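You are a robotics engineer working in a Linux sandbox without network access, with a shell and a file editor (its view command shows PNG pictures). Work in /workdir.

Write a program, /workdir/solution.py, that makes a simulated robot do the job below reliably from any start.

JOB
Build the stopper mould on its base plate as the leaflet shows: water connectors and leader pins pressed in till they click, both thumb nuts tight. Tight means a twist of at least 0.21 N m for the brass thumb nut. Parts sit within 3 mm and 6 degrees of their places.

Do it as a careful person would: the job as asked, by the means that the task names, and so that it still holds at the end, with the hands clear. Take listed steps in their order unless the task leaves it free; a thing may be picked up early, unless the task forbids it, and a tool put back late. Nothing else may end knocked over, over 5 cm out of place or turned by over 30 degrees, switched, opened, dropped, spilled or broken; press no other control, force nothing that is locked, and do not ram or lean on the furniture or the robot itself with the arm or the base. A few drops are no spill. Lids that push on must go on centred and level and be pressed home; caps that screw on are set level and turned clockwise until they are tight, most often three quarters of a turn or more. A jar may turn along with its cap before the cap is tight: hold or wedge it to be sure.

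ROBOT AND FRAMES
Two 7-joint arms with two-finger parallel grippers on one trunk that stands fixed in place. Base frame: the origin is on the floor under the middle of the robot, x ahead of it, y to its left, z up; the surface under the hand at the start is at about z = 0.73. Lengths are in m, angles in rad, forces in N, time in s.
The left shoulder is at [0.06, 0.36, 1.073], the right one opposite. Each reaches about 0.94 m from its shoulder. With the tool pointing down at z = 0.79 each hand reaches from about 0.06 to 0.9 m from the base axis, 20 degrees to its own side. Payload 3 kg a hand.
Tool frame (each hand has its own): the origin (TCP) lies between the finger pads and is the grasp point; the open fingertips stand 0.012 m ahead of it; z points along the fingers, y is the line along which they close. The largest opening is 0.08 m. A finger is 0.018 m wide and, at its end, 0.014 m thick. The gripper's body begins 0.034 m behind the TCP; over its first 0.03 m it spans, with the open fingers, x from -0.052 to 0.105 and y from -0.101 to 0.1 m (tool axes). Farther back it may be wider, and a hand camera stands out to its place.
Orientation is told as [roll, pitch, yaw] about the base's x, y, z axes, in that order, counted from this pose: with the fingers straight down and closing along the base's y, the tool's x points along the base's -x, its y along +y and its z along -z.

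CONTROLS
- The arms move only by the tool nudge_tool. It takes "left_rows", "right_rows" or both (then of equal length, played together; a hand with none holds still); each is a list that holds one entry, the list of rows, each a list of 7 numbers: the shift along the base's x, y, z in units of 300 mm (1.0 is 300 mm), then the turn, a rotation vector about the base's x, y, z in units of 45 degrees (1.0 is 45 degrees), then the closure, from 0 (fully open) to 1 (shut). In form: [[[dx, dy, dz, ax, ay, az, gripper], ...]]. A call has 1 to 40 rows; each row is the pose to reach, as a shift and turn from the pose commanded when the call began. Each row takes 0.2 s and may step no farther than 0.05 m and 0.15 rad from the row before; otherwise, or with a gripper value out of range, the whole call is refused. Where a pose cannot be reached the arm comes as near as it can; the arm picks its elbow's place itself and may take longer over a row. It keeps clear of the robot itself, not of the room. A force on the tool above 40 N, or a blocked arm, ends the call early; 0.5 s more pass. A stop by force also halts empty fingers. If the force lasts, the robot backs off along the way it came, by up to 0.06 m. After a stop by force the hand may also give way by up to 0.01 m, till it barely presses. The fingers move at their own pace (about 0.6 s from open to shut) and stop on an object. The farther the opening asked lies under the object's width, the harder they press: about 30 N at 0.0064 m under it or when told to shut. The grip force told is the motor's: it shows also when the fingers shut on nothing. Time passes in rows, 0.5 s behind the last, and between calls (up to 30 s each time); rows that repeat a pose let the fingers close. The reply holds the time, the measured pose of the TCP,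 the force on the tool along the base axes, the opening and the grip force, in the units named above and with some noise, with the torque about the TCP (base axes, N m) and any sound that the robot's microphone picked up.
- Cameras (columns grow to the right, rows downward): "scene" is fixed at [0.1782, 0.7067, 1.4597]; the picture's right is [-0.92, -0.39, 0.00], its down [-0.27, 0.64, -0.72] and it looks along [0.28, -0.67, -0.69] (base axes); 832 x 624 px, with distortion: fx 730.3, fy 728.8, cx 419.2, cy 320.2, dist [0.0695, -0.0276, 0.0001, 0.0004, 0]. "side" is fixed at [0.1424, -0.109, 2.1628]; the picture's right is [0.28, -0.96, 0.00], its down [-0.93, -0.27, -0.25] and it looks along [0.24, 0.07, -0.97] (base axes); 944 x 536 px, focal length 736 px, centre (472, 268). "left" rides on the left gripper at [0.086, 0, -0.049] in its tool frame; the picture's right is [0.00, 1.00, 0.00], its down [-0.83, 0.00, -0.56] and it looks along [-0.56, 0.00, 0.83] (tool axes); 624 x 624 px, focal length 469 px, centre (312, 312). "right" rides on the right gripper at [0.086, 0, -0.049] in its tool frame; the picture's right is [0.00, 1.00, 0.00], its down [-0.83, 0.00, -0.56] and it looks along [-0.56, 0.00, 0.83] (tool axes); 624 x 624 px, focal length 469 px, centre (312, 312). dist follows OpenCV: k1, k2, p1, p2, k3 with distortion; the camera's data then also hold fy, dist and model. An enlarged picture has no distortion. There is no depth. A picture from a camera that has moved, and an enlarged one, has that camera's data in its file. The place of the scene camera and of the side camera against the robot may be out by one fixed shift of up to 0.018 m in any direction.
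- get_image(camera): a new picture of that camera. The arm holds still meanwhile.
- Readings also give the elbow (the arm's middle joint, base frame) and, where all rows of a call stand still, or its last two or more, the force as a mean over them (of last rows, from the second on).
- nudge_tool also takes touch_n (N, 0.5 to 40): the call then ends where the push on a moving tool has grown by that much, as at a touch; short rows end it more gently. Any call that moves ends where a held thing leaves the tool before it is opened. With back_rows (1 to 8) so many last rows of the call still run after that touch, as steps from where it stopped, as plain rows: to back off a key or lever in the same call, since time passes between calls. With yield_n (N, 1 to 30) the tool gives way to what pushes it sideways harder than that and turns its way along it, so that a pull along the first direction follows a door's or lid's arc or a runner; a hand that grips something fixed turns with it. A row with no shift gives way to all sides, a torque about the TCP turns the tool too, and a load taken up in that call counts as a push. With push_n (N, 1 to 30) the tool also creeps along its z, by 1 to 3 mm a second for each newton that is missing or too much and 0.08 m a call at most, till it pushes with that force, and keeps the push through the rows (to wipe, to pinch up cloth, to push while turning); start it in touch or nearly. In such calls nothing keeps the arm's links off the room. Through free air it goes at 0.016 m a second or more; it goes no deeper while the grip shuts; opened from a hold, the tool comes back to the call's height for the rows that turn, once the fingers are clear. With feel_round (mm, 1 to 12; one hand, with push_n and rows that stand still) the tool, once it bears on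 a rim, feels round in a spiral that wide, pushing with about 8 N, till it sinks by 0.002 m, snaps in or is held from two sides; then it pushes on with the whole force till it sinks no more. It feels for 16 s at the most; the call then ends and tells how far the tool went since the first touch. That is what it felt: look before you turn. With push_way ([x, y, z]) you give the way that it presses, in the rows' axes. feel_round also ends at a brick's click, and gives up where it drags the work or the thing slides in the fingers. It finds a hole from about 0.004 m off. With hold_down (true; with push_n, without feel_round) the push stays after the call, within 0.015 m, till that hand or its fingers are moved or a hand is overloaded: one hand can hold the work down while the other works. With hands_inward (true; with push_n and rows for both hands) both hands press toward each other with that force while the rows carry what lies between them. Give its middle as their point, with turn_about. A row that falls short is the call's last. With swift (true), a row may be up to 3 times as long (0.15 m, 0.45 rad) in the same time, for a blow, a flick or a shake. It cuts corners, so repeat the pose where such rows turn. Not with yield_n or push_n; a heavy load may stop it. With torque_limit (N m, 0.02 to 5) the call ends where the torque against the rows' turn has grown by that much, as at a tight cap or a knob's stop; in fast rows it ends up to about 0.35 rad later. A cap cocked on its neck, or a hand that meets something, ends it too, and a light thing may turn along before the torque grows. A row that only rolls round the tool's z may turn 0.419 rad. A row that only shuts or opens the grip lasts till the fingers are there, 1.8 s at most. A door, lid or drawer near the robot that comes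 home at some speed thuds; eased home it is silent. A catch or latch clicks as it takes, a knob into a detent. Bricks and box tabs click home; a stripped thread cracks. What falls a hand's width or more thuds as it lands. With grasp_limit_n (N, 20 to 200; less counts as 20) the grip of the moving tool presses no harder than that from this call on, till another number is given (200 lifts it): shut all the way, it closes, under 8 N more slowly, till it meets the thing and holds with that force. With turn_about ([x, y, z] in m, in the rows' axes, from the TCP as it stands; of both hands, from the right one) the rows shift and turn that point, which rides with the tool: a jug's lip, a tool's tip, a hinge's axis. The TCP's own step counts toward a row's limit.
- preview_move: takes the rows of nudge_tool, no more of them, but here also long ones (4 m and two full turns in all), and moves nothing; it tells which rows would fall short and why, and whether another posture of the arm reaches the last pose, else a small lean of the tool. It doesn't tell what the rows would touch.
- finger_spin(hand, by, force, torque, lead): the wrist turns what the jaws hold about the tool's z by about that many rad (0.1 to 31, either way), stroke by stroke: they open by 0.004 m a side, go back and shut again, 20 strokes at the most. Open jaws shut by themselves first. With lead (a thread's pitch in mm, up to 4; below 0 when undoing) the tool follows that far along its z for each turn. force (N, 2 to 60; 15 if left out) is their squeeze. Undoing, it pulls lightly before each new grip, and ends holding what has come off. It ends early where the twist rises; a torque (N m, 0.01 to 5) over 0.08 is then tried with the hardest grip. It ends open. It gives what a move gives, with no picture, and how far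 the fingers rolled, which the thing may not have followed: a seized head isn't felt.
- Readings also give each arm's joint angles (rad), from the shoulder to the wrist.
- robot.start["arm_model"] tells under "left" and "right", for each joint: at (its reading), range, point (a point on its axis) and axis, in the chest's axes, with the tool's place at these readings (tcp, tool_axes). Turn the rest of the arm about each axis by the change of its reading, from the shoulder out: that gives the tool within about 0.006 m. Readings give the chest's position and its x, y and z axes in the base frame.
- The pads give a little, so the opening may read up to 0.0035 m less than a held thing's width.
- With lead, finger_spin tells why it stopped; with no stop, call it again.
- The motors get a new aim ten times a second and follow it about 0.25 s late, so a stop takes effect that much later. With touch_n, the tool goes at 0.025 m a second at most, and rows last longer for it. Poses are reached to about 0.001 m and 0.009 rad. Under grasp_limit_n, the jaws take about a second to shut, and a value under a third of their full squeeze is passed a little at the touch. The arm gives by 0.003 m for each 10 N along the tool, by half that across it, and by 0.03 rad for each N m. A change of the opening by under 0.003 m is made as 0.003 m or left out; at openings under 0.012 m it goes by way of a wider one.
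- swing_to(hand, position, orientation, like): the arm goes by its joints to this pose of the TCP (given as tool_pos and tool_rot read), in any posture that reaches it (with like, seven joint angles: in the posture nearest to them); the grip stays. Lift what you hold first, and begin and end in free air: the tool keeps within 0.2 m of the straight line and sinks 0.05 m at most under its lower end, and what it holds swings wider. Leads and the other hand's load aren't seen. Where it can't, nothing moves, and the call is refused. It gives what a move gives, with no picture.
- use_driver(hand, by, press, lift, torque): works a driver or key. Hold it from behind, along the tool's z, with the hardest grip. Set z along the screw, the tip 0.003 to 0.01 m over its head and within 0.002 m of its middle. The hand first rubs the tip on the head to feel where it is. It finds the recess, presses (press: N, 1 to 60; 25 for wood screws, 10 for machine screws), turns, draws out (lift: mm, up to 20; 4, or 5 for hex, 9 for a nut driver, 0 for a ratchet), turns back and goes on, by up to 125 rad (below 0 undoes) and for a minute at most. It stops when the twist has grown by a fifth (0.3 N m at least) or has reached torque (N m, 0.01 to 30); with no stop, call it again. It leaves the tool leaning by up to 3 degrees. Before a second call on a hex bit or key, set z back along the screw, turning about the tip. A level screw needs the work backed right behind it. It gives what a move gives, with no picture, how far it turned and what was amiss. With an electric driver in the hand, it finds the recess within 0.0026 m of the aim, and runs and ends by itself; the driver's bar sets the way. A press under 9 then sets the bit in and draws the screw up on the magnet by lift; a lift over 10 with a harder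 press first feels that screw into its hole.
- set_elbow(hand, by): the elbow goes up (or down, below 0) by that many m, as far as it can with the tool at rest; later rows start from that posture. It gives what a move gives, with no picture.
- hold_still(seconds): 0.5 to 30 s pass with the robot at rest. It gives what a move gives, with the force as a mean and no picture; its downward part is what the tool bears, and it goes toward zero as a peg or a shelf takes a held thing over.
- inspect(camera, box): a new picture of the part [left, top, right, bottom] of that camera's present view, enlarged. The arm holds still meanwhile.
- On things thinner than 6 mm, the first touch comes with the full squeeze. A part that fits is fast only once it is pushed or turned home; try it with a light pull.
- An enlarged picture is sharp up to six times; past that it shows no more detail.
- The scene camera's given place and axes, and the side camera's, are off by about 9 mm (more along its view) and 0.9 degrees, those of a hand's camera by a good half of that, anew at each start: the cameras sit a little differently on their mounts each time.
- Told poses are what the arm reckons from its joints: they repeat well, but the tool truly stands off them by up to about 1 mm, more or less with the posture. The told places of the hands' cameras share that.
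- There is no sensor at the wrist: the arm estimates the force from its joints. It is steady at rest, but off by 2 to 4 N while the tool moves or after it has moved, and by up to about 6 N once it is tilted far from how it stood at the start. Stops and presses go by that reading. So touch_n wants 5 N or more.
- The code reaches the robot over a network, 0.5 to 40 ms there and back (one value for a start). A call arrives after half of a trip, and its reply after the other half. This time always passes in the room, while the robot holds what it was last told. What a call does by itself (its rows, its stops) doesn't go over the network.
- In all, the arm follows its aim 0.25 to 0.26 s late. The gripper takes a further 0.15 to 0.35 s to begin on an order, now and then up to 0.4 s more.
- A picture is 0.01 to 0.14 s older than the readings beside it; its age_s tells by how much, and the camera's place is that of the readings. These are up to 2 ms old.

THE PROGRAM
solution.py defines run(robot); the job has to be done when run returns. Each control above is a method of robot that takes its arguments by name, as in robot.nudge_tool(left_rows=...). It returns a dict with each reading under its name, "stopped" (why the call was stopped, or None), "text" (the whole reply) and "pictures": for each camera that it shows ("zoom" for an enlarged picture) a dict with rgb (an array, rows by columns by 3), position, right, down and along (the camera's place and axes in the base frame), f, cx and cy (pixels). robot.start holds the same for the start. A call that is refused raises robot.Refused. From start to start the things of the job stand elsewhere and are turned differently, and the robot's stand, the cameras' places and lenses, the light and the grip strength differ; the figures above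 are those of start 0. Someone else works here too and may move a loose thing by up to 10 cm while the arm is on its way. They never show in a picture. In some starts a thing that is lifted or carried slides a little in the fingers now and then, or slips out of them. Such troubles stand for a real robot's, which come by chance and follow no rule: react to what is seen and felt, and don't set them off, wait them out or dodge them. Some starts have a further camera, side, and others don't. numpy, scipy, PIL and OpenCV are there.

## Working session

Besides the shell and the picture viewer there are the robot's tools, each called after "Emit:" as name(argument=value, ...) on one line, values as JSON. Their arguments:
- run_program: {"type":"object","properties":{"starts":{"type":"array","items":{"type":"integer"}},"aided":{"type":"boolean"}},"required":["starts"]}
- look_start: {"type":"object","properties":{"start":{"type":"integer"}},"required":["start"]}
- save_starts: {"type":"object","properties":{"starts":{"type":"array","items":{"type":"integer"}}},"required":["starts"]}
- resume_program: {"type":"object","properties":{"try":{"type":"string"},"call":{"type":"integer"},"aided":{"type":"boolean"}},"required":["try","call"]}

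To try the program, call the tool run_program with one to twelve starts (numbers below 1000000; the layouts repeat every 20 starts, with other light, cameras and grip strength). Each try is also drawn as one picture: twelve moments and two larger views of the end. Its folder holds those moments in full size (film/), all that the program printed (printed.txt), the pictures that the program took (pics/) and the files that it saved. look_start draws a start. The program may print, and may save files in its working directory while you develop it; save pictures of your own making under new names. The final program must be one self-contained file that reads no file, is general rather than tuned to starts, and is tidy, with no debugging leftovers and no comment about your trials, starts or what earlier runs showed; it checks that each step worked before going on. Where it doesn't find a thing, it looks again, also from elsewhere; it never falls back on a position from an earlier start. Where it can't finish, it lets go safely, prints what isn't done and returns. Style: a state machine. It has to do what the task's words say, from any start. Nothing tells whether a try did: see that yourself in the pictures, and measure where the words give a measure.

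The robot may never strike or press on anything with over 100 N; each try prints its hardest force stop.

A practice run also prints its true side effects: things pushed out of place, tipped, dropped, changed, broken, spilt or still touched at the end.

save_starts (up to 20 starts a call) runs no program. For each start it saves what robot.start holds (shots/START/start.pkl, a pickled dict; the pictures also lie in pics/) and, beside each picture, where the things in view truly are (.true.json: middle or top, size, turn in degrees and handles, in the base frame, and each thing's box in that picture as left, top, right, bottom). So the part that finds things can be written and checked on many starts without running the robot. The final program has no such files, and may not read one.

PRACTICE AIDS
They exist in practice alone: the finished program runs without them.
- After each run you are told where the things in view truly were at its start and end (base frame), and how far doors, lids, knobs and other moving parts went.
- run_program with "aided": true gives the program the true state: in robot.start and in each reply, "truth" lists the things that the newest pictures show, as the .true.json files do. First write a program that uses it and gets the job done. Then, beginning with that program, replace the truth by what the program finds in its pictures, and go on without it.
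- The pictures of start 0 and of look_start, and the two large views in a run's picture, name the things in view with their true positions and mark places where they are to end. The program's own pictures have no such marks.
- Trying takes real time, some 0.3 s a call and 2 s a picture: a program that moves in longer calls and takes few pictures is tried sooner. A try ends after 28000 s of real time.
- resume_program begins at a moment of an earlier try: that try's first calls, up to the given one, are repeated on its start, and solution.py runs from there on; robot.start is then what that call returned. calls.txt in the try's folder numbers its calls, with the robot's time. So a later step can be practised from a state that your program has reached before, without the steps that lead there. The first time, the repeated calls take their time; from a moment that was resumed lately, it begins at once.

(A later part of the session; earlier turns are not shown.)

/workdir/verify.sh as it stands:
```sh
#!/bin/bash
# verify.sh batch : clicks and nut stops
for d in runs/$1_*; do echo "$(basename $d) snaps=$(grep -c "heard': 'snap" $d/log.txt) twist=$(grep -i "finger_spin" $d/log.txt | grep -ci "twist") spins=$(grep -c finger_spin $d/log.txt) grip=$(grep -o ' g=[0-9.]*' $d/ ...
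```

Emit:
run_program(starts=[51,52,53,54,55,56,57,58,59,62])

```text
start 51: the program ran to its end; ended at 1677 s after 747 calls; force stops 0; side effects: none; picture: runs/032_start51/film.png
truly, at the start (base frame, m): black ejector plate middle [0.484, 0.507, 0.737], turned 143.0 degrees; red retainer plate middle [0.407, 0.21, 0.735], turned -102.0 degrees; silver core plate middle [0.616, 0.309, 0.739], turned -101.0 degrees; blue clamp plate middle [0.716, 0.302, 0.735], turned 87.0 degrees; ejector pin middle [0.69, -0.117, 0.779], turned -90.0 degrees; copper core middle [0.559, -0.32, 0.747], turned -68.0 degrees; ejector pin middle [0.69, -0.162, 0.779], turned -90.0 degrees; copper core middle [0.416, -0.009, 0.747], turned -119.0 degrees; ejector pin middle [0.69, -0.207, 0.779], turned -90.0 degrees; copper core middle [0.68, 0.016, 0.747], turned -166.0 degrees; yellow return spring middle [0.404, 0.046, 0.742], turned -62.0 degrees; green riser block middle [0.499, 0.307, 0.755], turned 169.0 degrees; yellow return spring middle [0.388, -0.206, 0.742], turned -17.0 degrees; green riser block middle [0.399, 0.36, 0.755], turned 114.0 degrees; black leader pin middle [0.739, 0.034, 0.738], turned 62.0 degrees; brass thumb nut middle [0.5, -0.205, 0.744], turned 119.0 degrees
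truly, at the end (base frame, m): black ejector plate middle [0.56, 0.06, 0.753], turned 90.0 degrees; red retainer plate middle [0.56, 0.06, 0.765], turned -90.0 degrees; silver core plate middle [0.56, 0.06, 0.805], turned -90.0 degrees; blue clamp plate middle [0.561, 0.06, 0.819], turned 90.0 degrees; ejector pin middle [0.56, 0.034, 0.798], turned -71.0 degrees; copper core middle [0.56, 0.06, 0.825], turned -22.0 degrees; ejector pin middle [0.56, 0.06, 0.798], turned -71.0 degrees; copper core middle [0.56, 0.034, 0.825], turned 69.0 degrees; ejector pin middle [0.56, 0.086, 0.798], turned -48.0 degrees; copper core middle [0.56, 0.086, 0.825], turned -77.0 degrees; yellow return spring middle [0.56, 0.01, 0.783], turned 37.0 degrees; green riser block middle [0.56, 0.146, 0.771], turned 90.0 degrees; yellow return spring middle [0.56, 0.11, 0.783], turned 37.0 degrees; black leader pin middle [0.56, 0.11, 0.821], turned -57.0 degrees; brass thumb nut middle [0.56, -0.026, 0.838], turned 148.0 degrees; black leader pin middle [0.56, 0.01, 0.821], turned 46.0 degrees
#222 insert: the left hand does not hold the black ejector plate as it should
#306 take: the left hand was held up (stopped in row 13 (left hand): the held thing left the tool; the commanded pose is now the measured one)
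#440 hand_over: the right hand was held up (stopped in row 5 (right hand): the held thing left the tool; the commanded pose is now the measured one)
#596 carry_over: the left arm's swing was cut short (stopped (left hand): the held thing left the tool; the commanded pose is now the measured one)
#747 The mould is built.

start 52: the program ran to its end; ended at 1374 s after 583 calls; force stops 0; side effects: none; picture: runs/032_start52/film.png
truly, at the start (base frame, m): black ejector plate middle [0.375, 0.23, 0.737], turned -60.0 degrees; red retainer plate middle [0.441, 0.417, 0.735], turned 135.0 degrees; silver core plate middle [0.568, 0.364, 0.739], turned -90.0 degrees; blue clamp plate middle [0.666, 0.269, 0.735], turned -94.0 degrees; ejector pin middle [0.64, -0.167, 0.779], turned -90.0 degrees; copper core middle [0.601, -0.032, 0.747], turned 73.0 degrees; ejector pin middle [0.64, -0.212, 0.779], turned -90.0 degrees; copper core middle [0.528, -0.213, 0.747], turned -114.0 degrees; ejector pin middle [0.64, -0.257, 0.779], turned -90.0 degrees; copper core middle [0.441, -0.273, 0.747], turned 20.0 degrees; yellow return spring middle [0.366, -0.069, 0.742], turned -110.0 degrees; green riser block middle [0.327, 0.366, 0.755], turned 149.0 degrees; yellow return spring middle [0.654, -0.09, 0.742], turned -117.0 degrees; green riser block middle [0.624, 0.117, 0.755], turned 1.0 degrees; black leader pin middle [0.415, -0.378, 0.738], turned -40.0 degrees; brass thumb nut middle [0.666, -0.333, 0.744], turned -7.0 degrees
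truly, at the end (base frame, m): black ejector plate middle [0.51, 0.01, 0.753], turned -90.0 degrees; red retainer plate middle [0.51, 0.01, 0.765], turned 90.0 degrees; silver core plate middle [0.51, 0.01, 0.805], turned -90.0 degrees; blue clamp plate middle [0.51, 0.009, 0.819], turned -90.0 degrees; ejector pin middle [0.51, 0.01, 0.798], turned -70.0 degrees; copper core middle [0.51, -0.016, 0.825], turned 158.0 degrees; ejector pin middle [0.51, 0.036, 0.798], turned -50.0 degrees; copper core middle [0.51, 0.036, 0.825], turned -22.0 degrees; ejector pin middle [0.51, -0.016, 0.798], turned -49.0 degrees; copper core middle [0.51, 0.01, 0.825], turned 29.0 degrees; yellow return spring middle [0.51, -0.04, 0.783], turned -100.0 degrees; green riser block middle [0.51, -0.076, 0.771], turned 90.0 degrees; yellow return spring middle [0.51, 0.06, 0.782], turned -87.0 degrees; green riser block middle [0.51, 0.096, 0.771], turned 91.0 degrees; black leader pin middle [0.51, 0.059, 0.822], turned -89.0 degrees; brass thumb nut middle [0.51, 0.096, 0.838], turned 20.0 degrees
#583 The mould is built.

start 53: the program ran to its end; ended at 1619 s after 669 calls; force stops 0; side effects: none; picture: runs/032_start53/film.png
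truly, at the start (base frame, m): black ejector plate middle [0.403, 0.188, 0.737], turned -78.0 degrees; red retainer plate middle [0.552, 0.184, 0.735], turned 172.0 degrees; silver core plate middle [0.61, 0.363, 0.739], turned 88.0 degrees; blue clamp plate middle [0.711, 0.237, 0.735], turned -94.0 degrees; ejector pin middle [0.69, -0.167, 0.779], turned -90.0 degrees; copper core middle [0.464, -0.154, 0.747], turned 117.0 degrees; ejector pin middle [0.69, -0.212, 0.779], turned -90.0 degrees; copper core middle [0.659, -0.329, 0.747], turned 107.0 degrees; ejector pin middle [0.69, -0.257, 0.779], turned -90.0 degrees; copper core middle [0.486, -0.368, 0.747], turned -52.0 degrees; yellow return spring middle [0.558, -0.36, 0.742], turned -94.0 degrees; green riser block middle [0.404, 0.443, 0.755], turned 164.0 degrees; yellow return spring middle [0.489, -0.205, 0.742], turned 63.0 degrees; green riser block middle [0.518, 0.28, 0.755], turned 55.0 degrees; black leader pin middle [0.684, 0.02, 0.738], turned 123.0 degrees; brass thumb nut middle [0.566, -0.415, 0.744], turned -103.0 degrees
truly, at the end (base frame, m): black ejector plate middle [0.56, 0.01, 0.753], turned -90.0 degrees; red retainer plate middle [0.56, 0.01, 0.765], turned 90.0 degrees; silver core plate middle [0.56, 0.01, 0.805], turned 90.0 degrees; blue clamp plate middle [0.56, 0.01, 0.819], turned -90.0 degrees; ejector pin middle [0.56, 0.01, 0.798], turned -70.0 degrees; copper core middle [0.56, 0.036, 0.825], turned 127.0 degrees; ejector pin middle [0.56, 0.036, 0.798], turned -49.0 degrees; copper core middle [0.56, 0.01, 0.825], turned 157.0 degrees; ejector pin middle [0.56, -0.016, 0.798], turned -50.0 degrees; copper core middle [0.56, -0.016, 0.825], turned -2.0 degrees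; yellow return spring middle [0.56, 0.06, 0.783], turned -44.0 degrees; green riser block middle [0.56, -0.077, 0.771], turned 90.0 degrees; yellow return spring middle [0.56, -0.04, 0.783], turned 90.0 degrees; green riser block middle [0.56, 0.096, 0.771], turned -90.0 degrees; black leader pin middle [0.56, -0.04, 0.822], turned -88.0 degrees; brass thumb nut middle [0.56, 0.096, 0.838], turned -115.0 degrees
#402 take: the right hand does not hold the leader pin as it should
#669 The mould is built.

start 54: the program ran to its end; ended at 1092 s after 557 calls; force stops 0; side effects: none; picture: runs/032_start54/film.png
truly, at the start (base frame, m): black ejector plate middle [0.474, 0.219, 0.737], turned -56.0 degrees; red retainer plate middle [0.466, 0.414, 0.735], turned -135.0 degrees; silver core plate middle [0.641, 0.388, 0.739], turned -102.0 degrees; blue clamp plate middle [0.675, -0.01, 0.735], turned 82.0 degrees; ejector pin middle [0.69, -0.167, 0.779], turned -90.0 degrees; copper core middle [0.46, -0.28, 0.747], turned 108.0 degrees; ejector pin middle [0.69, -0.212, 0.779], turned -90.0 degrees; copper core middle [0.72, -0.353, 0.747], turned 116.0 degrees; ejector pin middle [0.69, -0.257, 0.779], turned -90.0 degrees; copper core middle [0.554, -0.338, 0.747], turned -57.0 degrees; yellow return spring middle [0.544, -0.189, 0.742], turned 69.0 degrees; green riser block middle [0.58, 0.201, 0.755], turned 171.0 degrees; yellow return spring middle [0.41, 0.115, 0.742], turned -70.0 degrees; green riser block middle [0.689, 0.21, 0.755], turned -109.0 degrees; black leader pin middle [0.457, -0.415, 0.738], turned -148.0 degrees; brass thumb nut middle [0.437, 0.016, 0.744], turned -64.0 degrees
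truly, at the end (base frame, m): black ejector plate middle [0.56, 0.01, 0.753], turned -90.0 degrees; red retainer plate middle [0.466, 0.414, 0.735], turned -135.0 degrees; silver core plate middle [0.641, 0.388, 0.739], turned -102.0 degrees; blue clamp plate middle [0.459, 0.242, 0.735], turned 128.0 degrees; ejector pin middle [0.56, 0.036, 0.798], turned -77.0 degrees; copper core middle [0.46, -0.28, 0.747], turned 108.0 degrees; ejector pin middle [0.56, 0.009, 0.798], turned -49.0 degrees; copper core middle [0.72, -0.353, 0.747], turned 116.0 degrees; ejector pin middle [0.766, 0.083, 0.736], turned -135.0 degrees; copper core middle [0.554, -0.338, 0.747], turned -57.0 degrees; yellow return spring middle [0.544, -0.189, 0.742], turned 69.0 degrees; green riser block middle [0.58, 0.201, 0.755], turned 171.0 degrees; yellow return spring middle [0.41, 0.115, 0.742], turned -70.0 degrees; green riser block middle [0.677, 0.233, 0.755], turned -110.0 degrees; black leader pin middle [0.457, -0.415, 0.738], turned -148.0 degrees; brass thumb nut middle [0.437, 0.016, 0.744], turned -64.0 degrees
#113 take: the right hand was held up (stopped in row 7 (right hand): the held thing left the tool; the commanded pose is now the measured one)
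#132 take: the blue connector is not where it was
#160 take: the right hand was held up (out of reach)
#323 take: the right hand was held up (stopped in row 7 (right hand): the held thing left the tool; the commanded pose is now the measured one)
#376 carry_over: the right arm's swing was cut short (stopped (right hand): the held thing left the tool; the commanded pose is now the measured one)
#412 set_aside: the left hand was held up (stopped in row 4 (left hand): the held thing left the tool; the commanded pose is now the measured one)
#428 shove: there is no way to take the ejector pin
#444 shove: there is no way to take the ejector pin
#460 shove: there is no way to take the ejector pin
#476 shove: there is no way to take the ejector pin
#492 shove: there is no way to take the ejector pin
#508 shove: there is no way to take the ejector pin
#524 shove: there is no way to take the ejector pin
#540 shove: there is no way to take the ejector pin
#556 shove: there is no way to take the ejector pin
#557 Not done: ejector pin, red retainer plate, return spring, return spring, riser block, riser block, silver core plate, leader pin, leader pin, copper c

start 55: the program ran to its end; ended at 1611 s after 720 calls; force stops 0; side effects: none; picture: runs/032_start55/film.png
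truly, at the start (base frame, m): black ejector plate middle [0.265, -0.034, 0.737], turned -46.0 degrees; red retainer plate middle [0.532, 0.013, 0.735], turned 111.0 degrees; silver core plate middle [0.412, 0.353, 0.739], turned 79.0 degrees; blue clamp plate middle [0.607, 0.342, 0.735], turned 20.0 degrees; ejector pin middle [0.54, -0.167, 0.779], turned -90.0 degrees; copper core middle [0.5, 0.162, 0.747], turned 124.0 degrees; ejector pin middle [0.54, -0.212, 0.779], turned -90.0 degrees; copper core middle [0.381, -0.17, 0.747], turned 61.0 degrees; ejector pin middle [0.54, -0.257, 0.779], turned -90.0 degrees; copper core middle [0.36, -0.221, 0.747], turned -137.0 degrees; yellow return spring middle [0.244, 0.144, 0.742], turned -139.0 degrees; green riser block middle [0.302, 0.118, 0.755], turned 169.0 degrees; yellow return spring middle [0.708, -0.209, 0.742], turned -81.0 degrees; green riser block middle [0.324, 0.415, 0.755], turned -178.0 degrees; black leader pin middle [0.574, -0.379, 0.738], turned 179.0 degrees; brass thumb nut middle [0.296, -0.181, 0.744], turned 86.0 degrees
truly, at the end (base frame, m): black ejector plate middle [0.41, 0.01, 0.753], turned -90.0 degrees; red retainer plate middle [0.41, 0.01, 0.765], turned 90.0 degrees; silver core plate middle [0.41, 0.009, 0.805], turned 90.0 degrees; blue clamp plate middle [0.41, 0.01, 0.819], turned -90.0 degrees; ejector pin middle [0.41, 0.01, 0.798], turned -72.0 degrees; copper core middle [0.41, 0.01, 0.825], turned 133.0 degrees; ejector pin middle [0.411, 0.036, 0.798], turned -73.0 degrees; copper core middle [0.41, -0.016, 0.825], turned 92.0 degrees; ejector pin middle [0.41, -0.016, 0.798], turned -50.0 degrees; copper core middle [0.41, 0.036, 0.825], turned -159.0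 degrees; yellow return spring middle [0.41, 0.06, 0.783], turned 171.0 degrees; green riser block middle [0.41, 0.096, 0.771], turned -90.0 degrees; yellow return spring middle [0.41, -0.04, 0.783], turned -53.0 degrees; green riser block middle [0.409, -0.076, 0.771], turned 90.0 degrees; black leader pin middle [0.41, 0.059, 0.821], turned -89.0 degrees; brass thumb nut middle [0.41, -0.076, 0.838], turned 64.0 degrees
#118 take: the left hand was held up (stopped in row 1 (left hand): the held thing left the tool; the commanded pose is now the measured one)
#328 take: the red retainer plate is not where it was
#665 take: the left hand was held up (stopped in row 5 (left hand): the held thing left the tool; the commanded pose is now the measured one)
#689 pr:0.80 lr:0.79 tn:0.96
#720 The mould is built.

start 56: the program ran to its end; ended at 2989 s after 1805 calls; force stops 0; side effects: none; picture: runs/032_start56/film.png
truly, at the start (base frame, m): black ejector plate middle [0.242, 0.183, 0.737], turned -77.0 degrees; red retainer plate middle [0.379, 0.294, 0.735], turned -95.0 degrees; silver core plate middle [0.482, 0.362, 0.739], turned -75.0 degrees; blue clamp plate middle [0.569, 0.12, 0.735], turned -91.0 degrees; ejector pin middle [0.54, -0.117, 0.779], turned -90.0 degrees; copper core middle [0.412, -0.402, 0.747], turned -1.0 degrees; ejector pin middle [0.54, -0.162, 0.779], turned -90.0 degrees; copper core middle [0.347, -0.18, 0.747], turned 173.0 degrees; ejector pin middle [0.54, -0.207, 0.779], turned -90.0 degrees; copper core middle [0.295, -0.066, 0.747], turned -166.0 degrees; yellow return spring middle [0.365, -0.257, 0.742], turned -101.0 degrees; green riser block middle [0.258, 0.403, 0.755], turned 1.0 degrees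; yellow return spring middle [0.497, 0.043, 0.742], turned 151.0 degrees; green riser block middle [0.392, 0.421, 0.755], turned -1.0 degrees; black leader pin middle [0.308, 0.013, 0.738], turned 88.0 degrees; brass thumb nut middle [0.22, 0.006, 0.744], turned -32.0 degrees
truly, at the end (base frame, m): black ejector plate middle [0.41, 0.06, 0.753], turned -90.0 degrees; red retainer plate middle [0.41, 0.06, 0.765], turned -90.0 degrees; silver core plate middle [0.41, 0.06, 0.805], turned -90.0 degrees; blue clamp plate middle [0.41, 0.06, 0.819], turned -90.0 degrees; ejector pin middle [0.41, 0.06, 0.798], turned -70.0 degrees; copper core middle [0.41, 0.034, 0.825], turned -12.0 degrees; ejector pin middle [0.41, 0.086, 0.798], turned -50.0 degrees; copper core middle [0.411, 0.06, 0.825], turned -157.0 degrees; ejector pin middle [0.41, 0.034, 0.798], turned -71.0 degrees; copper core middle [0.41, 0.086, 0.825], turned -145.0 degrees; yellow return spring middle [0.41, 0.01, 0.783], turned -71.0 degrees; green riser block middle [0.41, -0.027, 0.771], turned -90.0 degrees; yellow return spring middle [0.41, 0.11, 0.783], turned 102.0 degrees; green riser block middle [0.41, 0.146, 0.771], turned -90.0 degrees; black leader pin middle [0.41, 0.01, 0.821], turned 43.0 degrees; brass thumb nut middle [0.202, -0.028, 0.06], turned -141.0 degrees
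#635 take: the right hand was held up (stopped in row 7 (right hand): the held thing left the tool; the commanded pose is now the measured one)
#661 pr:0.77 lr:0.73
#678 pr:0.77 lr:0.73
#736 pr:0.77 lr:0.73
#736 choose: no thumb nut is to be seen
#757 pr:0.77 lr:0.73
#795 pr:0.77 lr:0.73
#853 pr:0.77 lr:0.73
#853 choose: no thumb nut is to be seen
#886 pr:0.77 lr:0.73
#910 pr:0.77 lr:0.73
#976 pr:0.77 lr:0.73
#976 choose: no thumb nut is to be seen
#985 pr:0.77 lr:0.73
#1015 pr:0.77 lr:0.73
#1080 pr:0.77 lr:0.73
#1080 choose: no thumb nut is to be seen
#1095 pr:0.77 lr:0.73
#1112 pr:0.77 lr:0.73
#1182 pr:0.77 lr:0.73
#1182 choose: no thumb nut is to be seen
#1197 pr:0.77 lr:0.73
#1221 pr:0.77 lr:0.73
#1288 pr:0.77 lr:0.73
#1288 choose: no thumb nut is to be seen
#1310 pr:0.77 lr:0.73
#1340 pr:0.77 lr:0.73
#1418 pr:0.77 lr:0.73
#1418 choose: no thumb nut is to be seen
#1452 pr:0.77 lr:0.73
#1481 pr:0.77 lr:0.73
#1562 pr:0.77 lr:0.73
#1562 choose: no thumb nut is to be seen
#1571 pr:0.77 lr:0.73
#1588 pr:0.77 lr:0.73
#1674 pr:0.77 lr:0.73
#1674 choose: no thumb nut is to be seen
#1689 pr:0.77 lr:0.73
#1720 pr:0.77 lr:0.73
#1804 pr:0.77 lr:0.73
#1804 choose: no thumb nut is to be seen
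#1805 Not done: thumb nut

start 57: the program ran to its end; ended at 1436 s after 572 calls; force stops 0; side effects: none; picture: runs/032_start57/film.png
truly, at the start (base frame, m): black ejector plate middle [0.353, 0.195, 0.737], turned -70.0 degrees; red retainer plate middle [0.422, 0.41, 0.735], turned -154.0 degrees; silver core plate middle [0.489, 0.205, 0.739], turned -88.0 degrees; blue clamp plate middle [0.65, 0.291, 0.735], turned 130.0 degrees; ejector pin middle [0.59, -0.217, 0.779], turned -90.0 degrees; copper core middle [0.326, -0.153, 0.747], turned -100.0 degrees; ejector pin middle [0.59, -0.262, 0.779], turned -90.0 degrees; copper core middle [0.546, -0.056, 0.747], turned 1.0 degrees; ejector pin middle [0.59, -0.307, 0.779], turned -90.0 degrees; copper core middle [0.376, -0.196, 0.747], turned -153.0 degrees; yellow return spring middle [0.556, 0.107, 0.742], turned -142.0 degrees; green riser block middle [0.32, 0.305, 0.755], turned -90.0 degrees; yellow return spring middle [0.272, -0.063, 0.742], turned -33.0 degrees; green riser block middle [0.41, 0.305, 0.755], turned -90.0 degrees; black leader pin middle [0.323, -0.06, 0.738], turned 74.0 degrees; brass thumb nut middle [0.303, -0.21, 0.744], turned -44.0 degrees
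truly, at the end (base frame, m): black ejector plate middle [0.46, -0.04, 0.753], turned -90.0 degrees; red retainer plate middle [0.46, -0.04, 0.765], turned 90.0 degrees; silver core plate middle [0.46, -0.04, 0.805], turned -90.0 degrees; blue clamp plate middle [0.46, -0.04, 0.819], turned 90.0 degrees; ejector pin middle [0.46, -0.04, 0.798], turned -70.0 degrees; copper core middle [0.461, -0.013, 0.825], turned -69.0 degrees; ejector pin middle [0.46, -0.014, 0.798], turned -49.0 degrees; copper core middle [0.461, -0.066, 0.825], turned 91.0 degrees; ejector pin middle [0.46, -0.066, 0.798], turned -49.0 degrees; copper core middle [0.461, -0.039, 0.825], turned -144.0 degrees; yellow return spring middle [0.46, 0.01, 0.783], turned 148.0 degrees; green riser block middle [0.46, -0.126, 0.771], turned -92.0 degrees; yellow return spring middle [0.46, -0.09, 0.783], turned -3.0 degrees; green riser block middle [0.46, 0.046, 0.771], turned -90.0 degrees; black leader pin middle [0.461, 0.01, 0.821], turned -92.0 degrees; brass thumb nut middle [0.46, 0.046, 0.838], turned -36.0 degrees
#572 The mould is built.

start 58: the program ran to its end; ended at 1550 s after 673 calls; force stops 0; side effects: none; picture: runs/032_start58/film.png
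truly, at the start (base frame, m): black ejector plate middle [0.419, 0.365, 0.737], turned 78.0 degrees; red retainer plate middle [0.706, 0.246, 0.735], turned -123.0 degrees; silver core plate middle [0.521, 0.418, 0.739], turned -94.0 degrees; blue clamp plate middle [0.735, 0.507, 0.735], turned -120.0 degrees; ejector pin middle [0.69, -0.017, 0.779], turned -90.0 degrees; copper core middle [0.518, -0.179, 0.747], turned -92.0 degrees; ejector pin middle [0.69, -0.062, 0.779], turned -90.0 degrees; copper core middle [0.689, -0.165, 0.747], turned -71.0 degrees; ejector pin middle [0.69, -0.107, 0.779], turned -90.0 degrees; copper core middle [0.647, 0.114, 0.747], turned -61.0 degrees; yellow return spring middle [0.424, 0.009, 0.742], turned 89.0 degrees; green riser block middle [0.416, 0.225, 0.755], turned 56.0 degrees; yellow return spring middle [0.459, -0.197, 0.742], turned 8.0 degrees; green riser block middle [0.491, 0.616, 0.755], turned -108.0 degrees; black leader pin middle [0.382, 0.08, 0.738], turned -11.0 degrees; brass thumb nut middle [0.717, 0.133, 0.744], turned -75.0 degrees
truly, at the end (base frame, m): black ejector plate middle [0.56, 0.16, 0.753], turned -90.0 degrees; red retainer plate middle [0.56, 0.16, 0.765], turned -90.0 degrees; silver core plate middle [0.56, 0.16, 0.805], turned -90.0 degrees; blue clamp plate middle [0.56, 0.16, 0.819], turned -90.0 degrees; ejector pin middle [0.56, 0.16, 0.798], turned -89.0 degrees; copper core middle [0.56, 0.186, 0.825], turned -61.0 degrees; ejector pin middle [0.56, 0.134, 0.798], turned -70.0 degrees; copper core middle [0.56, 0.16, 0.825], turned -33.0 degrees; ejector pin middle [0.56, 0.186, 0.798], turned -74.0 degrees; copper core middle [0.56, 0.134, 0.825], turned 45.0 degrees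; yellow return spring middle [0.56, 0.21, 0.783], turned 119.0 degrees; green riser block middle [0.56, 0.074, 0.771], turned 90.0 degrees; yellow return spring middle [0.56, 0.11, 0.783], turned 38.0 degrees; green riser block middle [0.561, 0.246, 0.771], turned -91.0 degrees; black leader pin middle [0.56, 0.109, 0.822], turned 92.0 degrees; brass thumb nut middle [0.56, 0.246, 0.838], turned -120.0 degrees
#133 carry_over: the right hand does not hold the blue connector as it should
#143 check: the blue connector is not at its place
#317 carry_over: the right hand was held up (stopped in row 5 (right hand): the held thing left the tool; the commanded pose is now the measured one)
#673 The mould is built.

start 59: the program ran to its end; ended at 1072 s after 502 calls; force stops 0; side effects: none; picture: runs/032_start59/film.png
truly, at the start (base frame, m): black ejector plate middle [0.528, 0.44, 0.737], turned -15.0 degrees; red retainer plate middle [0.362, 0.147, 0.735], turned 99.0 degrees; silver core plate middle [0.543, 0.262, 0.739], turned -101.0 degrees; blue clamp plate middle [0.649, 0.289, 0.735], turned -88.0 degrees; ejector pin middle [0.64, -0.167, 0.779], turned -90.0 degrees; copper core middle [0.388, 0.011, 0.747], turned 49.0 degrees; ejector pin middle [0.64, -0.212, 0.779], turned -90.0 degrees; copper core middle [0.391, -0.294, 0.747], turned 88.0 degrees; ejector pin middle [0.64, -0.257, 0.779], turned -90.0 degrees; copper core middle [0.5, -0.182, 0.747], turned -177.0 degrees; yellow return spring middle [0.609, -0.352, 0.742], turned 55.0 degrees; green riser block middle [0.352, 0.279, 0.755], turned 122.0 degrees; yellow return spring middle [0.742, -0.26, 0.742], turned 118.0 degrees; green riser block middle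 [0.657, 0.089, 0.755], turned -140.0 degrees; black leader pin middle [0.402, -0.137, 0.738], turned -137.0 degrees; brass thumb nut middle [0.411, -0.075, 0.744], turned -127.0 degrees
truly, at the end (base frame, m): black ejector plate middle [0.573, 0.011, 0.746], turned -90.0 degrees; red retainer plate middle [0.362, 0.147, 0.735], turned 99.0 degrees; silver core plate middle [0.543, 0.262, 0.739], turned -101.0 degrees; blue clamp plate middle [0.649, 0.289, 0.735], turned -88.0 degrees; ejector pin middle [0.64, -0.167, 0.779], turned -90.0 degrees; copper core middle [0.388, 0.011, 0.747], turned 49.0 degrees; ejector pin middle [0.64, -0.212, 0.779], turned -90.0 degrees; copper core middle [0.391, -0.294, 0.747], turned 88.0 degrees; ejector pin middle [0.64, -0.257, 0.779], turned -90.0 degrees; copper core middle [0.5, -0.182, 0.747], turned -177.0 degrees; yellow return spring middle [0.609, -0.352, 0.742], turned 55.0 degrees; green riser block middle [0.352, 0.279, 0.755], turned 122.0 degrees; yellow return spring middle [0.742, -0.26, 0.742], turned 118.0 degrees; green riser block middle [0.452, 0.311, 0.755], turned -50.0 degrees; black leader pin middle [0.402, -0.137, 0.738], turned -137.0 degrees; brass thumb nut middle [0.411, -0.075, 0.744], turned -127.0 degrees
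#173 set_aside: the right hand does not hold the blue connector as it should
#288 insert: the left hand does not hold the black ejector plate as it should
#299 check: the black ejector plate is not at its place
#365 shove: there is no way to take the black ejector plate
#382 shove: there is no way to take the black ejector plate
#398 shove: there is no way to take the black ejector plate
#414 shove: there is no way to take the black ejector plate
#430 shove: there is no way to take the black ejector plate
#446 shove: there is no way to take the black ejector plate
#462 shove: there is no way to take the black ejector plate
#478 shove: there is no way to take the black ejector plate
#501 shove: there is no way to take the black ejector plate
#502 Not done: black ejector plate, ejector pin, ejector pin, ejector pin, red retainer plate, return spring, return spring, riser block, riser block, silv

start 62: the program ran to its end; ended at 1443 s after 619 calls; force stops 0; side effects: none; picture: runs/032_start62/film.png
truly, at the start (base frame, m): black ejector plate middle [0.405, 0.227, 0.737], turned -91.0 degrees; red retainer plate middle [0.399, 0.031, 0.735], turned -105.0 degrees; silver core plate middle [0.591, 0.253, 0.739], turned -94.0 degrees; blue clamp plate middle [0.772, 0.328, 0.735], turned 155.0 degrees; ejector pin middle [0.69, -0.167, 0.779], turned -90.0 degrees; copper core middle [0.696, -0.048, 0.747], turned -28.0 degrees; ejector pin middle [0.69, -0.212, 0.779], turned -90.0 degrees; copper core middle [0.765, -0.354, 0.747], turned -56.0 degrees; ejector pin middle [0.69, -0.257, 0.779], turned -90.0 degrees; copper core middle [0.423, -0.414, 0.747], turned 133.0 degrees; yellow return spring middle [0.517, -0.185, 0.742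], turned 25.0 degrees; green riser block middle [0.511, 0.433, 0.755], turned 168.0 degrees; yellow return spring middle [0.468, -0.072, 0.742], turned -123.0 degrees; green riser block middle [0.509, 0.268, 0.755], turned 86.0 degrees; black leader pin middle [0.548, -0.359, 0.738], turned -11.0 degrees; brass thumb nut middle [0.641, -0.354, 0.744], turned 50.0 degrees
truly, at the end (base frame, m): black ejector plate middle [0.56, 0.01, 0.753], turned -90.0 degrees; red retainer plate middle [0.56, 0.01, 0.765], turned -90.0 degrees; silver core plate middle [0.56, 0.01, 0.805], turned -90.0 degrees; blue clamp plate middle [0.561, 0.01, 0.819], turned 90.0 degrees; ejector pin middle [0.56, 0.01, 0.798], turned -71.0 degrees; copper core middle [0.56, 0.035, 0.825], turned 23.0 degrees; ejector pin middle [0.56, 0.036, 0.798], turned -49.0 degrees; copper core middle [0.561, 0.01, 0.825], turned -6.0 degrees; ejector pin middle [0.56, -0.016, 0.798], turned -55.0 degrees; copper core middle [0.56, -0.016, 0.825], turned -137.0 degrees; yellow return spring middle [0.56, 0.06, 0.783], turned 55.0 degrees; green riser block middle [0.56, -0.076, 0.771], turned 90.0 degrees; yellow return spring middle [0.56, -0.04, 0.783], turned -33.0 degrees; green riser block middle [0.56, 0.096, 0.771], turned 90.0 degrees; black leader pin middle [0.56, 0.06, 0.821], turned -71.0 degrees; brass thumb nut middle [0.56, 0.096, 0.838], turned 45.0 degrees
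#619 The mould is built.
```

```bash
cd /workdir; bash verify.sh 032; sed -n '/== #2[0-9][0-9] take 2/,$p' runs/032_start59/log.txt | cut -c1-230 | head -90
```

```text
032_start51 snaps=4 twist=4 spins=9 grip=28.9 heard:  4 snap 2 thud 
032_start52 snaps=4 twist=4 spins=8 grip=34.6 heard:  4 snap 
032_start53 snaps=4 twist=4 spins=10 grip=27.8 heard:  4 snap 
032_start54 snaps=2 twist=0 spins=0 grip=30.7 heard:  2 snap 2 thud 
032_start55 snaps=4 twist=4 spins=9 grip=33.8 heard:  4 snap 
032_start56 snaps=4 twist=2 spins=5 grip=25.7 heard:  4 snap 1 thud 
032_start57 snaps=4 twist=4 spins=10 grip=28.7 heard:  4 snap 
032_start58 snaps=4 twist=4 spins=10 grip=45.8 heard:  4 snap 2 thud 
032_start59 snaps=2 twist=0 spins=0 grip=38.5 heard:  2 snap 
032_start62 snaps=4 twist=4 spins=9 grip=37.0 heard:  4 snap 
== #274 take 2 black ejector plate left>left aside=False
    #278 take: score 0.77 edges 0.77 moved [ 0.99 -0.63  0.  ] turn 0.1
    #280 t=448 nudge_tool left {'touch_n': 8} z=0.7459 F=[0.4, -0.8, 4.2] w=0.064 g=0.0  
    #281 t=450 nudge_tool left {} z=0.746 F=[0.8, -0.3, 3.9] w=0.0556 g=37.8  
    #282 t=452 nudge_tool left {'touch_n': 20} z=0.7755 F=[-1.9, 1.0, -2.8] w=0.0556 g=37.7  
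  - #282 carry_over
    #285 t=463 nudge_tool left {'touch_n': 8} z=0.8256 F=[-1.5, 0.5, 0.9] w=0.0556 g=38.4  
  - #285 insert
    #286 held: near 0.76 far 0.76 [0.59 0.4 ] shift [-0.45  0.35 -0.14] turn 0.4
    #288 t=466 nudge_tool left {'touch_n': 10} z=0.8157 F=[0.8, -1.7, -0.5] w=0.0 g=29.2 the held thing left the tool; the commanded pose is now the measured one 
insert: the left hand does not hold the black ejector plate as it should
  - #288 recover
    #290 t=469 nudge_tool left {} z=0.8157 F=[0.8, -1.5, -0.9] w=0.008 g=0.1  
  - #291 check
    #292 check: score 0.18 shift [ 0.27  0.02 30.78] tilt 2.1 base [-0.22 -0.4  -0.1 ]
    #296 check: score 0.18 shift [-0.22  0.01 -2.22] tilt 0.9 base [-0.06 -0.24  0.03]
    #299 check: score 0.17 shift [-0.23 -0.02 -1.98] tilt 0.8 base [-0.04 -0.26  0.37]
check: the black ejector plate is not at its place
  - #299 recover
  - #301 search
  - #309 examine
    #316 exam: black ejector plate lead 1.00 score 0.00 at [528.46 439.23 736.51] rise -1.00 moved [0.1  0.42 0.  ]
    #322 exam: black ejector plate lead 0.46 score 0.80 at [573.28  11.48 745.78] rise 0.94 moved [-0.14 -1.    9.27]
base [510.35  10.15 745.51] 90.18754869575316 clutter 11838
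rb:0.88 rrp:0.88 bcp:0.87 rb:0.84 pr:0.78 scp:0.78 lr:0.75 ep:0.71 ep:0.74 ep:0.63 tn:0.89 tn:0.95 rs:0.94 rs:0.95 cc:0.91 cc:0.89 cc:0.90 lp:0.83 lp:0.69 bep:0.80
== #322 take 2 black ejector plate right>right aside=True
    #326 take: score 0.84 edges 0.84 moved [0.21 0.08 0.  ] turn 0.0
    #328 t=534 nudge_tool right {'touch_n': 8} z=0.7603 F=[-1.8, -0.7, 1.0] w=0.036 g=0.1  
    #329 t=535 nudge_tool right {} z=0.7605 F=[-0.5, -0.6, 1.0] w=0.0273 g=37.8  
    #330 t=537 nudge_tool right {'touch_n': 20} z=0.7902 F=[-1.7, 0.0, -3.0] w=0.0273 g=38.0  
  - #330 set_aside
    #334 t=547 nudge_tool right {'touch_n': 6} z=0.7607 F=[-0.4, -0.9, -1.5] w=0.0273 g=37.9  
    #335 t=548 nudge_tool right {} z=0.7606 F=[-0.5, -0.9, -0.7] w=0.0364 g=0.1  
  - #336 search
  - #344 examine
base [510.35  10.15 745.51] 90.18754869575316 clutter 11838
rb:0.88 rrp:0.88 bcp:0.87 rb:0.84 pr:0.78 scp:0.78 lr:0.75 ep:0.71 ep:0.74 ep:0.63 tn:0.89 rs:0.94 rs:0.95 cc:0.91 cc:0.89 cc:0.90 lp:0.83 lp:0.69 bep:0.80 tn:0.60
== #344 take 2 black ejector plate right>right aside=True
    #347 take: score 0.91 edges 0.91 moved [ 0.81 -0.06  0.  ] turn 0.0
    #349 t=574 nudge_tool right {'touch_n': 8} z=0.7787 F=[-2.7, -2.0, -1.7] w=0.0637 g=0.0  
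    #350 t=576 nudge_tool right {} z=0.7788 F=[-2.1, -1.5, -2.0] w=0.0556 g=38.4  
    #351 t=578 nudge_tool right {'touch_n': 20} z=0.8084 F=[-1.9, -0.6, -6.1] w=0.0556 g=38.1  
  - #351 set_aside
    #355 t=588 nudge_tool right {'touch_n': 6} z=0.7847 F=[-0.9, -1.8, -3.2] w=0.0556 g=38.0 TOUCH 
    #356 t=589 nudge_tool right {} z=0.7849 F=[-1.4, -2.7, -1.0] w=0.0648 g=0.0  
  - #357 search
  - #365 examine
base [510.35  10.15 745.51] 90.18754869575316 clutter 11838
rb:0.88 rrp:0.88 bcp:0.87 pr:0.78 scp:0.78 lr:0.75 ep:0.71 ep:0.74 ep:0.63 tn:0.89 rs:0.94 rs:0.95 cc:0.91 cc:0.89 cc:0.90 lp:0.83 lp:0.69 bep:0.80 tn:0.60 rb:0.60
  - #365 shove
shove: there is no way to take the black ejector plate
  - #365 recover
  - #367 search
  - #375 examine
    #382 exam: black ejector plate lead 1.00 score 0.76 at [573.22  11.33 745.78] rise 0.94 moved [-0.05 -0.15  0.  ]
base [510.35  10.15 745.51] 90.18754869575316 clutter 11838
rb:0.88 rrp:0.88 bcp:0.87 pr:0.78 scp:0.78 lr:0.75 ep:0.71 ep:0.74 ep:0.63 tn:0.89 rs:0.94 rs:0.95 cc:0.91 cc:0.89 cc:0.90 lp:0.83 lp:0.69 tn:0.60 rb:0.60 bep:0.76
  - #382 shove
shove: there is no way to take the black ejector plate
  - #382 recover
  - #384 search
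  - #391 examine
    #398 exam: black ejector plate lead 1.00 score 0.75 at [572.91  11.3  745.78] rise 0.94 moved [-0.32 -0.03  0.  ]
base [510.35  10.15 745.51] 90.18754869575316 clutter 11838
rb:0.88 rrp:0.88 bcp:0.87 pr:0.78 scp:0.78 lr:0.75 ep:0.71 ep:0.74 ep:0.63 tn:0.89 rs:0.94 rs:0.95 cc:0.91 cc:0.89 cc:0.90 lp:0.83 lp:0.69 tn:0.60 rb:0.60 bep:0.75
  - #398 shove
shove: there is no way to take the black ejector plate
  - #398 recover
  - #400 search
  - #407 examine
    #414 exam: black ejector plate lead 1.00 score 0.75 at [573.16  11.24 745.78] rise 0.94 moved [ 0.25 -0.06  0.  ]
base [510.35  10.15 745.51] 90.18754869575316 clutter 11838
rb:0.88 rrp:0.88 bcp:0.87 pr:0.78 scp:0.78 lr:0.75 ep:0.71 ep:0.74 ep:0.63 tn:0.89 rs:0.94 rs:0.95 cc:0.91 cc:0.89 cc:0.90 lp:0.83 lp:0.69 tn:0.60 rb:0.60 bep:0.75
  - #414 shove
shove: there is no way to take the black ejector plate
  - #414 recover
  - #416 search
  - #423 examine
    #430 exam: black ejector plate lead 1.00 score 0.75 at [573.11  11.46 745.78] rise 0.94 moved [-0.05  0.22  0.  ]
base [510.35  10.15 745.51] 90.18754869575316 clutter 11838
rb:0.88 rrp:0.88 bcp:0.87 pr:0.78 scp:0.78 lr:0.75 ep:0.71 ep:0.74 ep:0.63 tn:0.89 rs:0.94 rs:0.95 cc:0.91 cc:0.89 cc:0.90 lp:0.83 lp:0.69 tn:0.60 rb:0.60 bep:0.75
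  - #430 shove
shove: there is no way to take the black ejector plate
  - #430 recover
  - #432 search
  - #439 examine
    #446 exam: black ejector plate lead 1.00 score 0.76 at [573.23  11.43 745.78] rise 0.94 moved [ 0.12 -0.02  0.  ]
base [510.35  10.15 745.51] 90.18754869575316 clutter 11838
rb:0.88 rrp:0.88 bcp:0.87 pr:0.78 scp:0.78 lr:0.75 ep:0.71 ep:0.74 ep:0.63 tn:0.89 rs:0.94 rs:0.95 cc:0.91 cc:0.89 cc:0.90 lp:0.83 lp:0.69 tn:0.60 rb:0.60 bep:0.76
  - #446 shove
```

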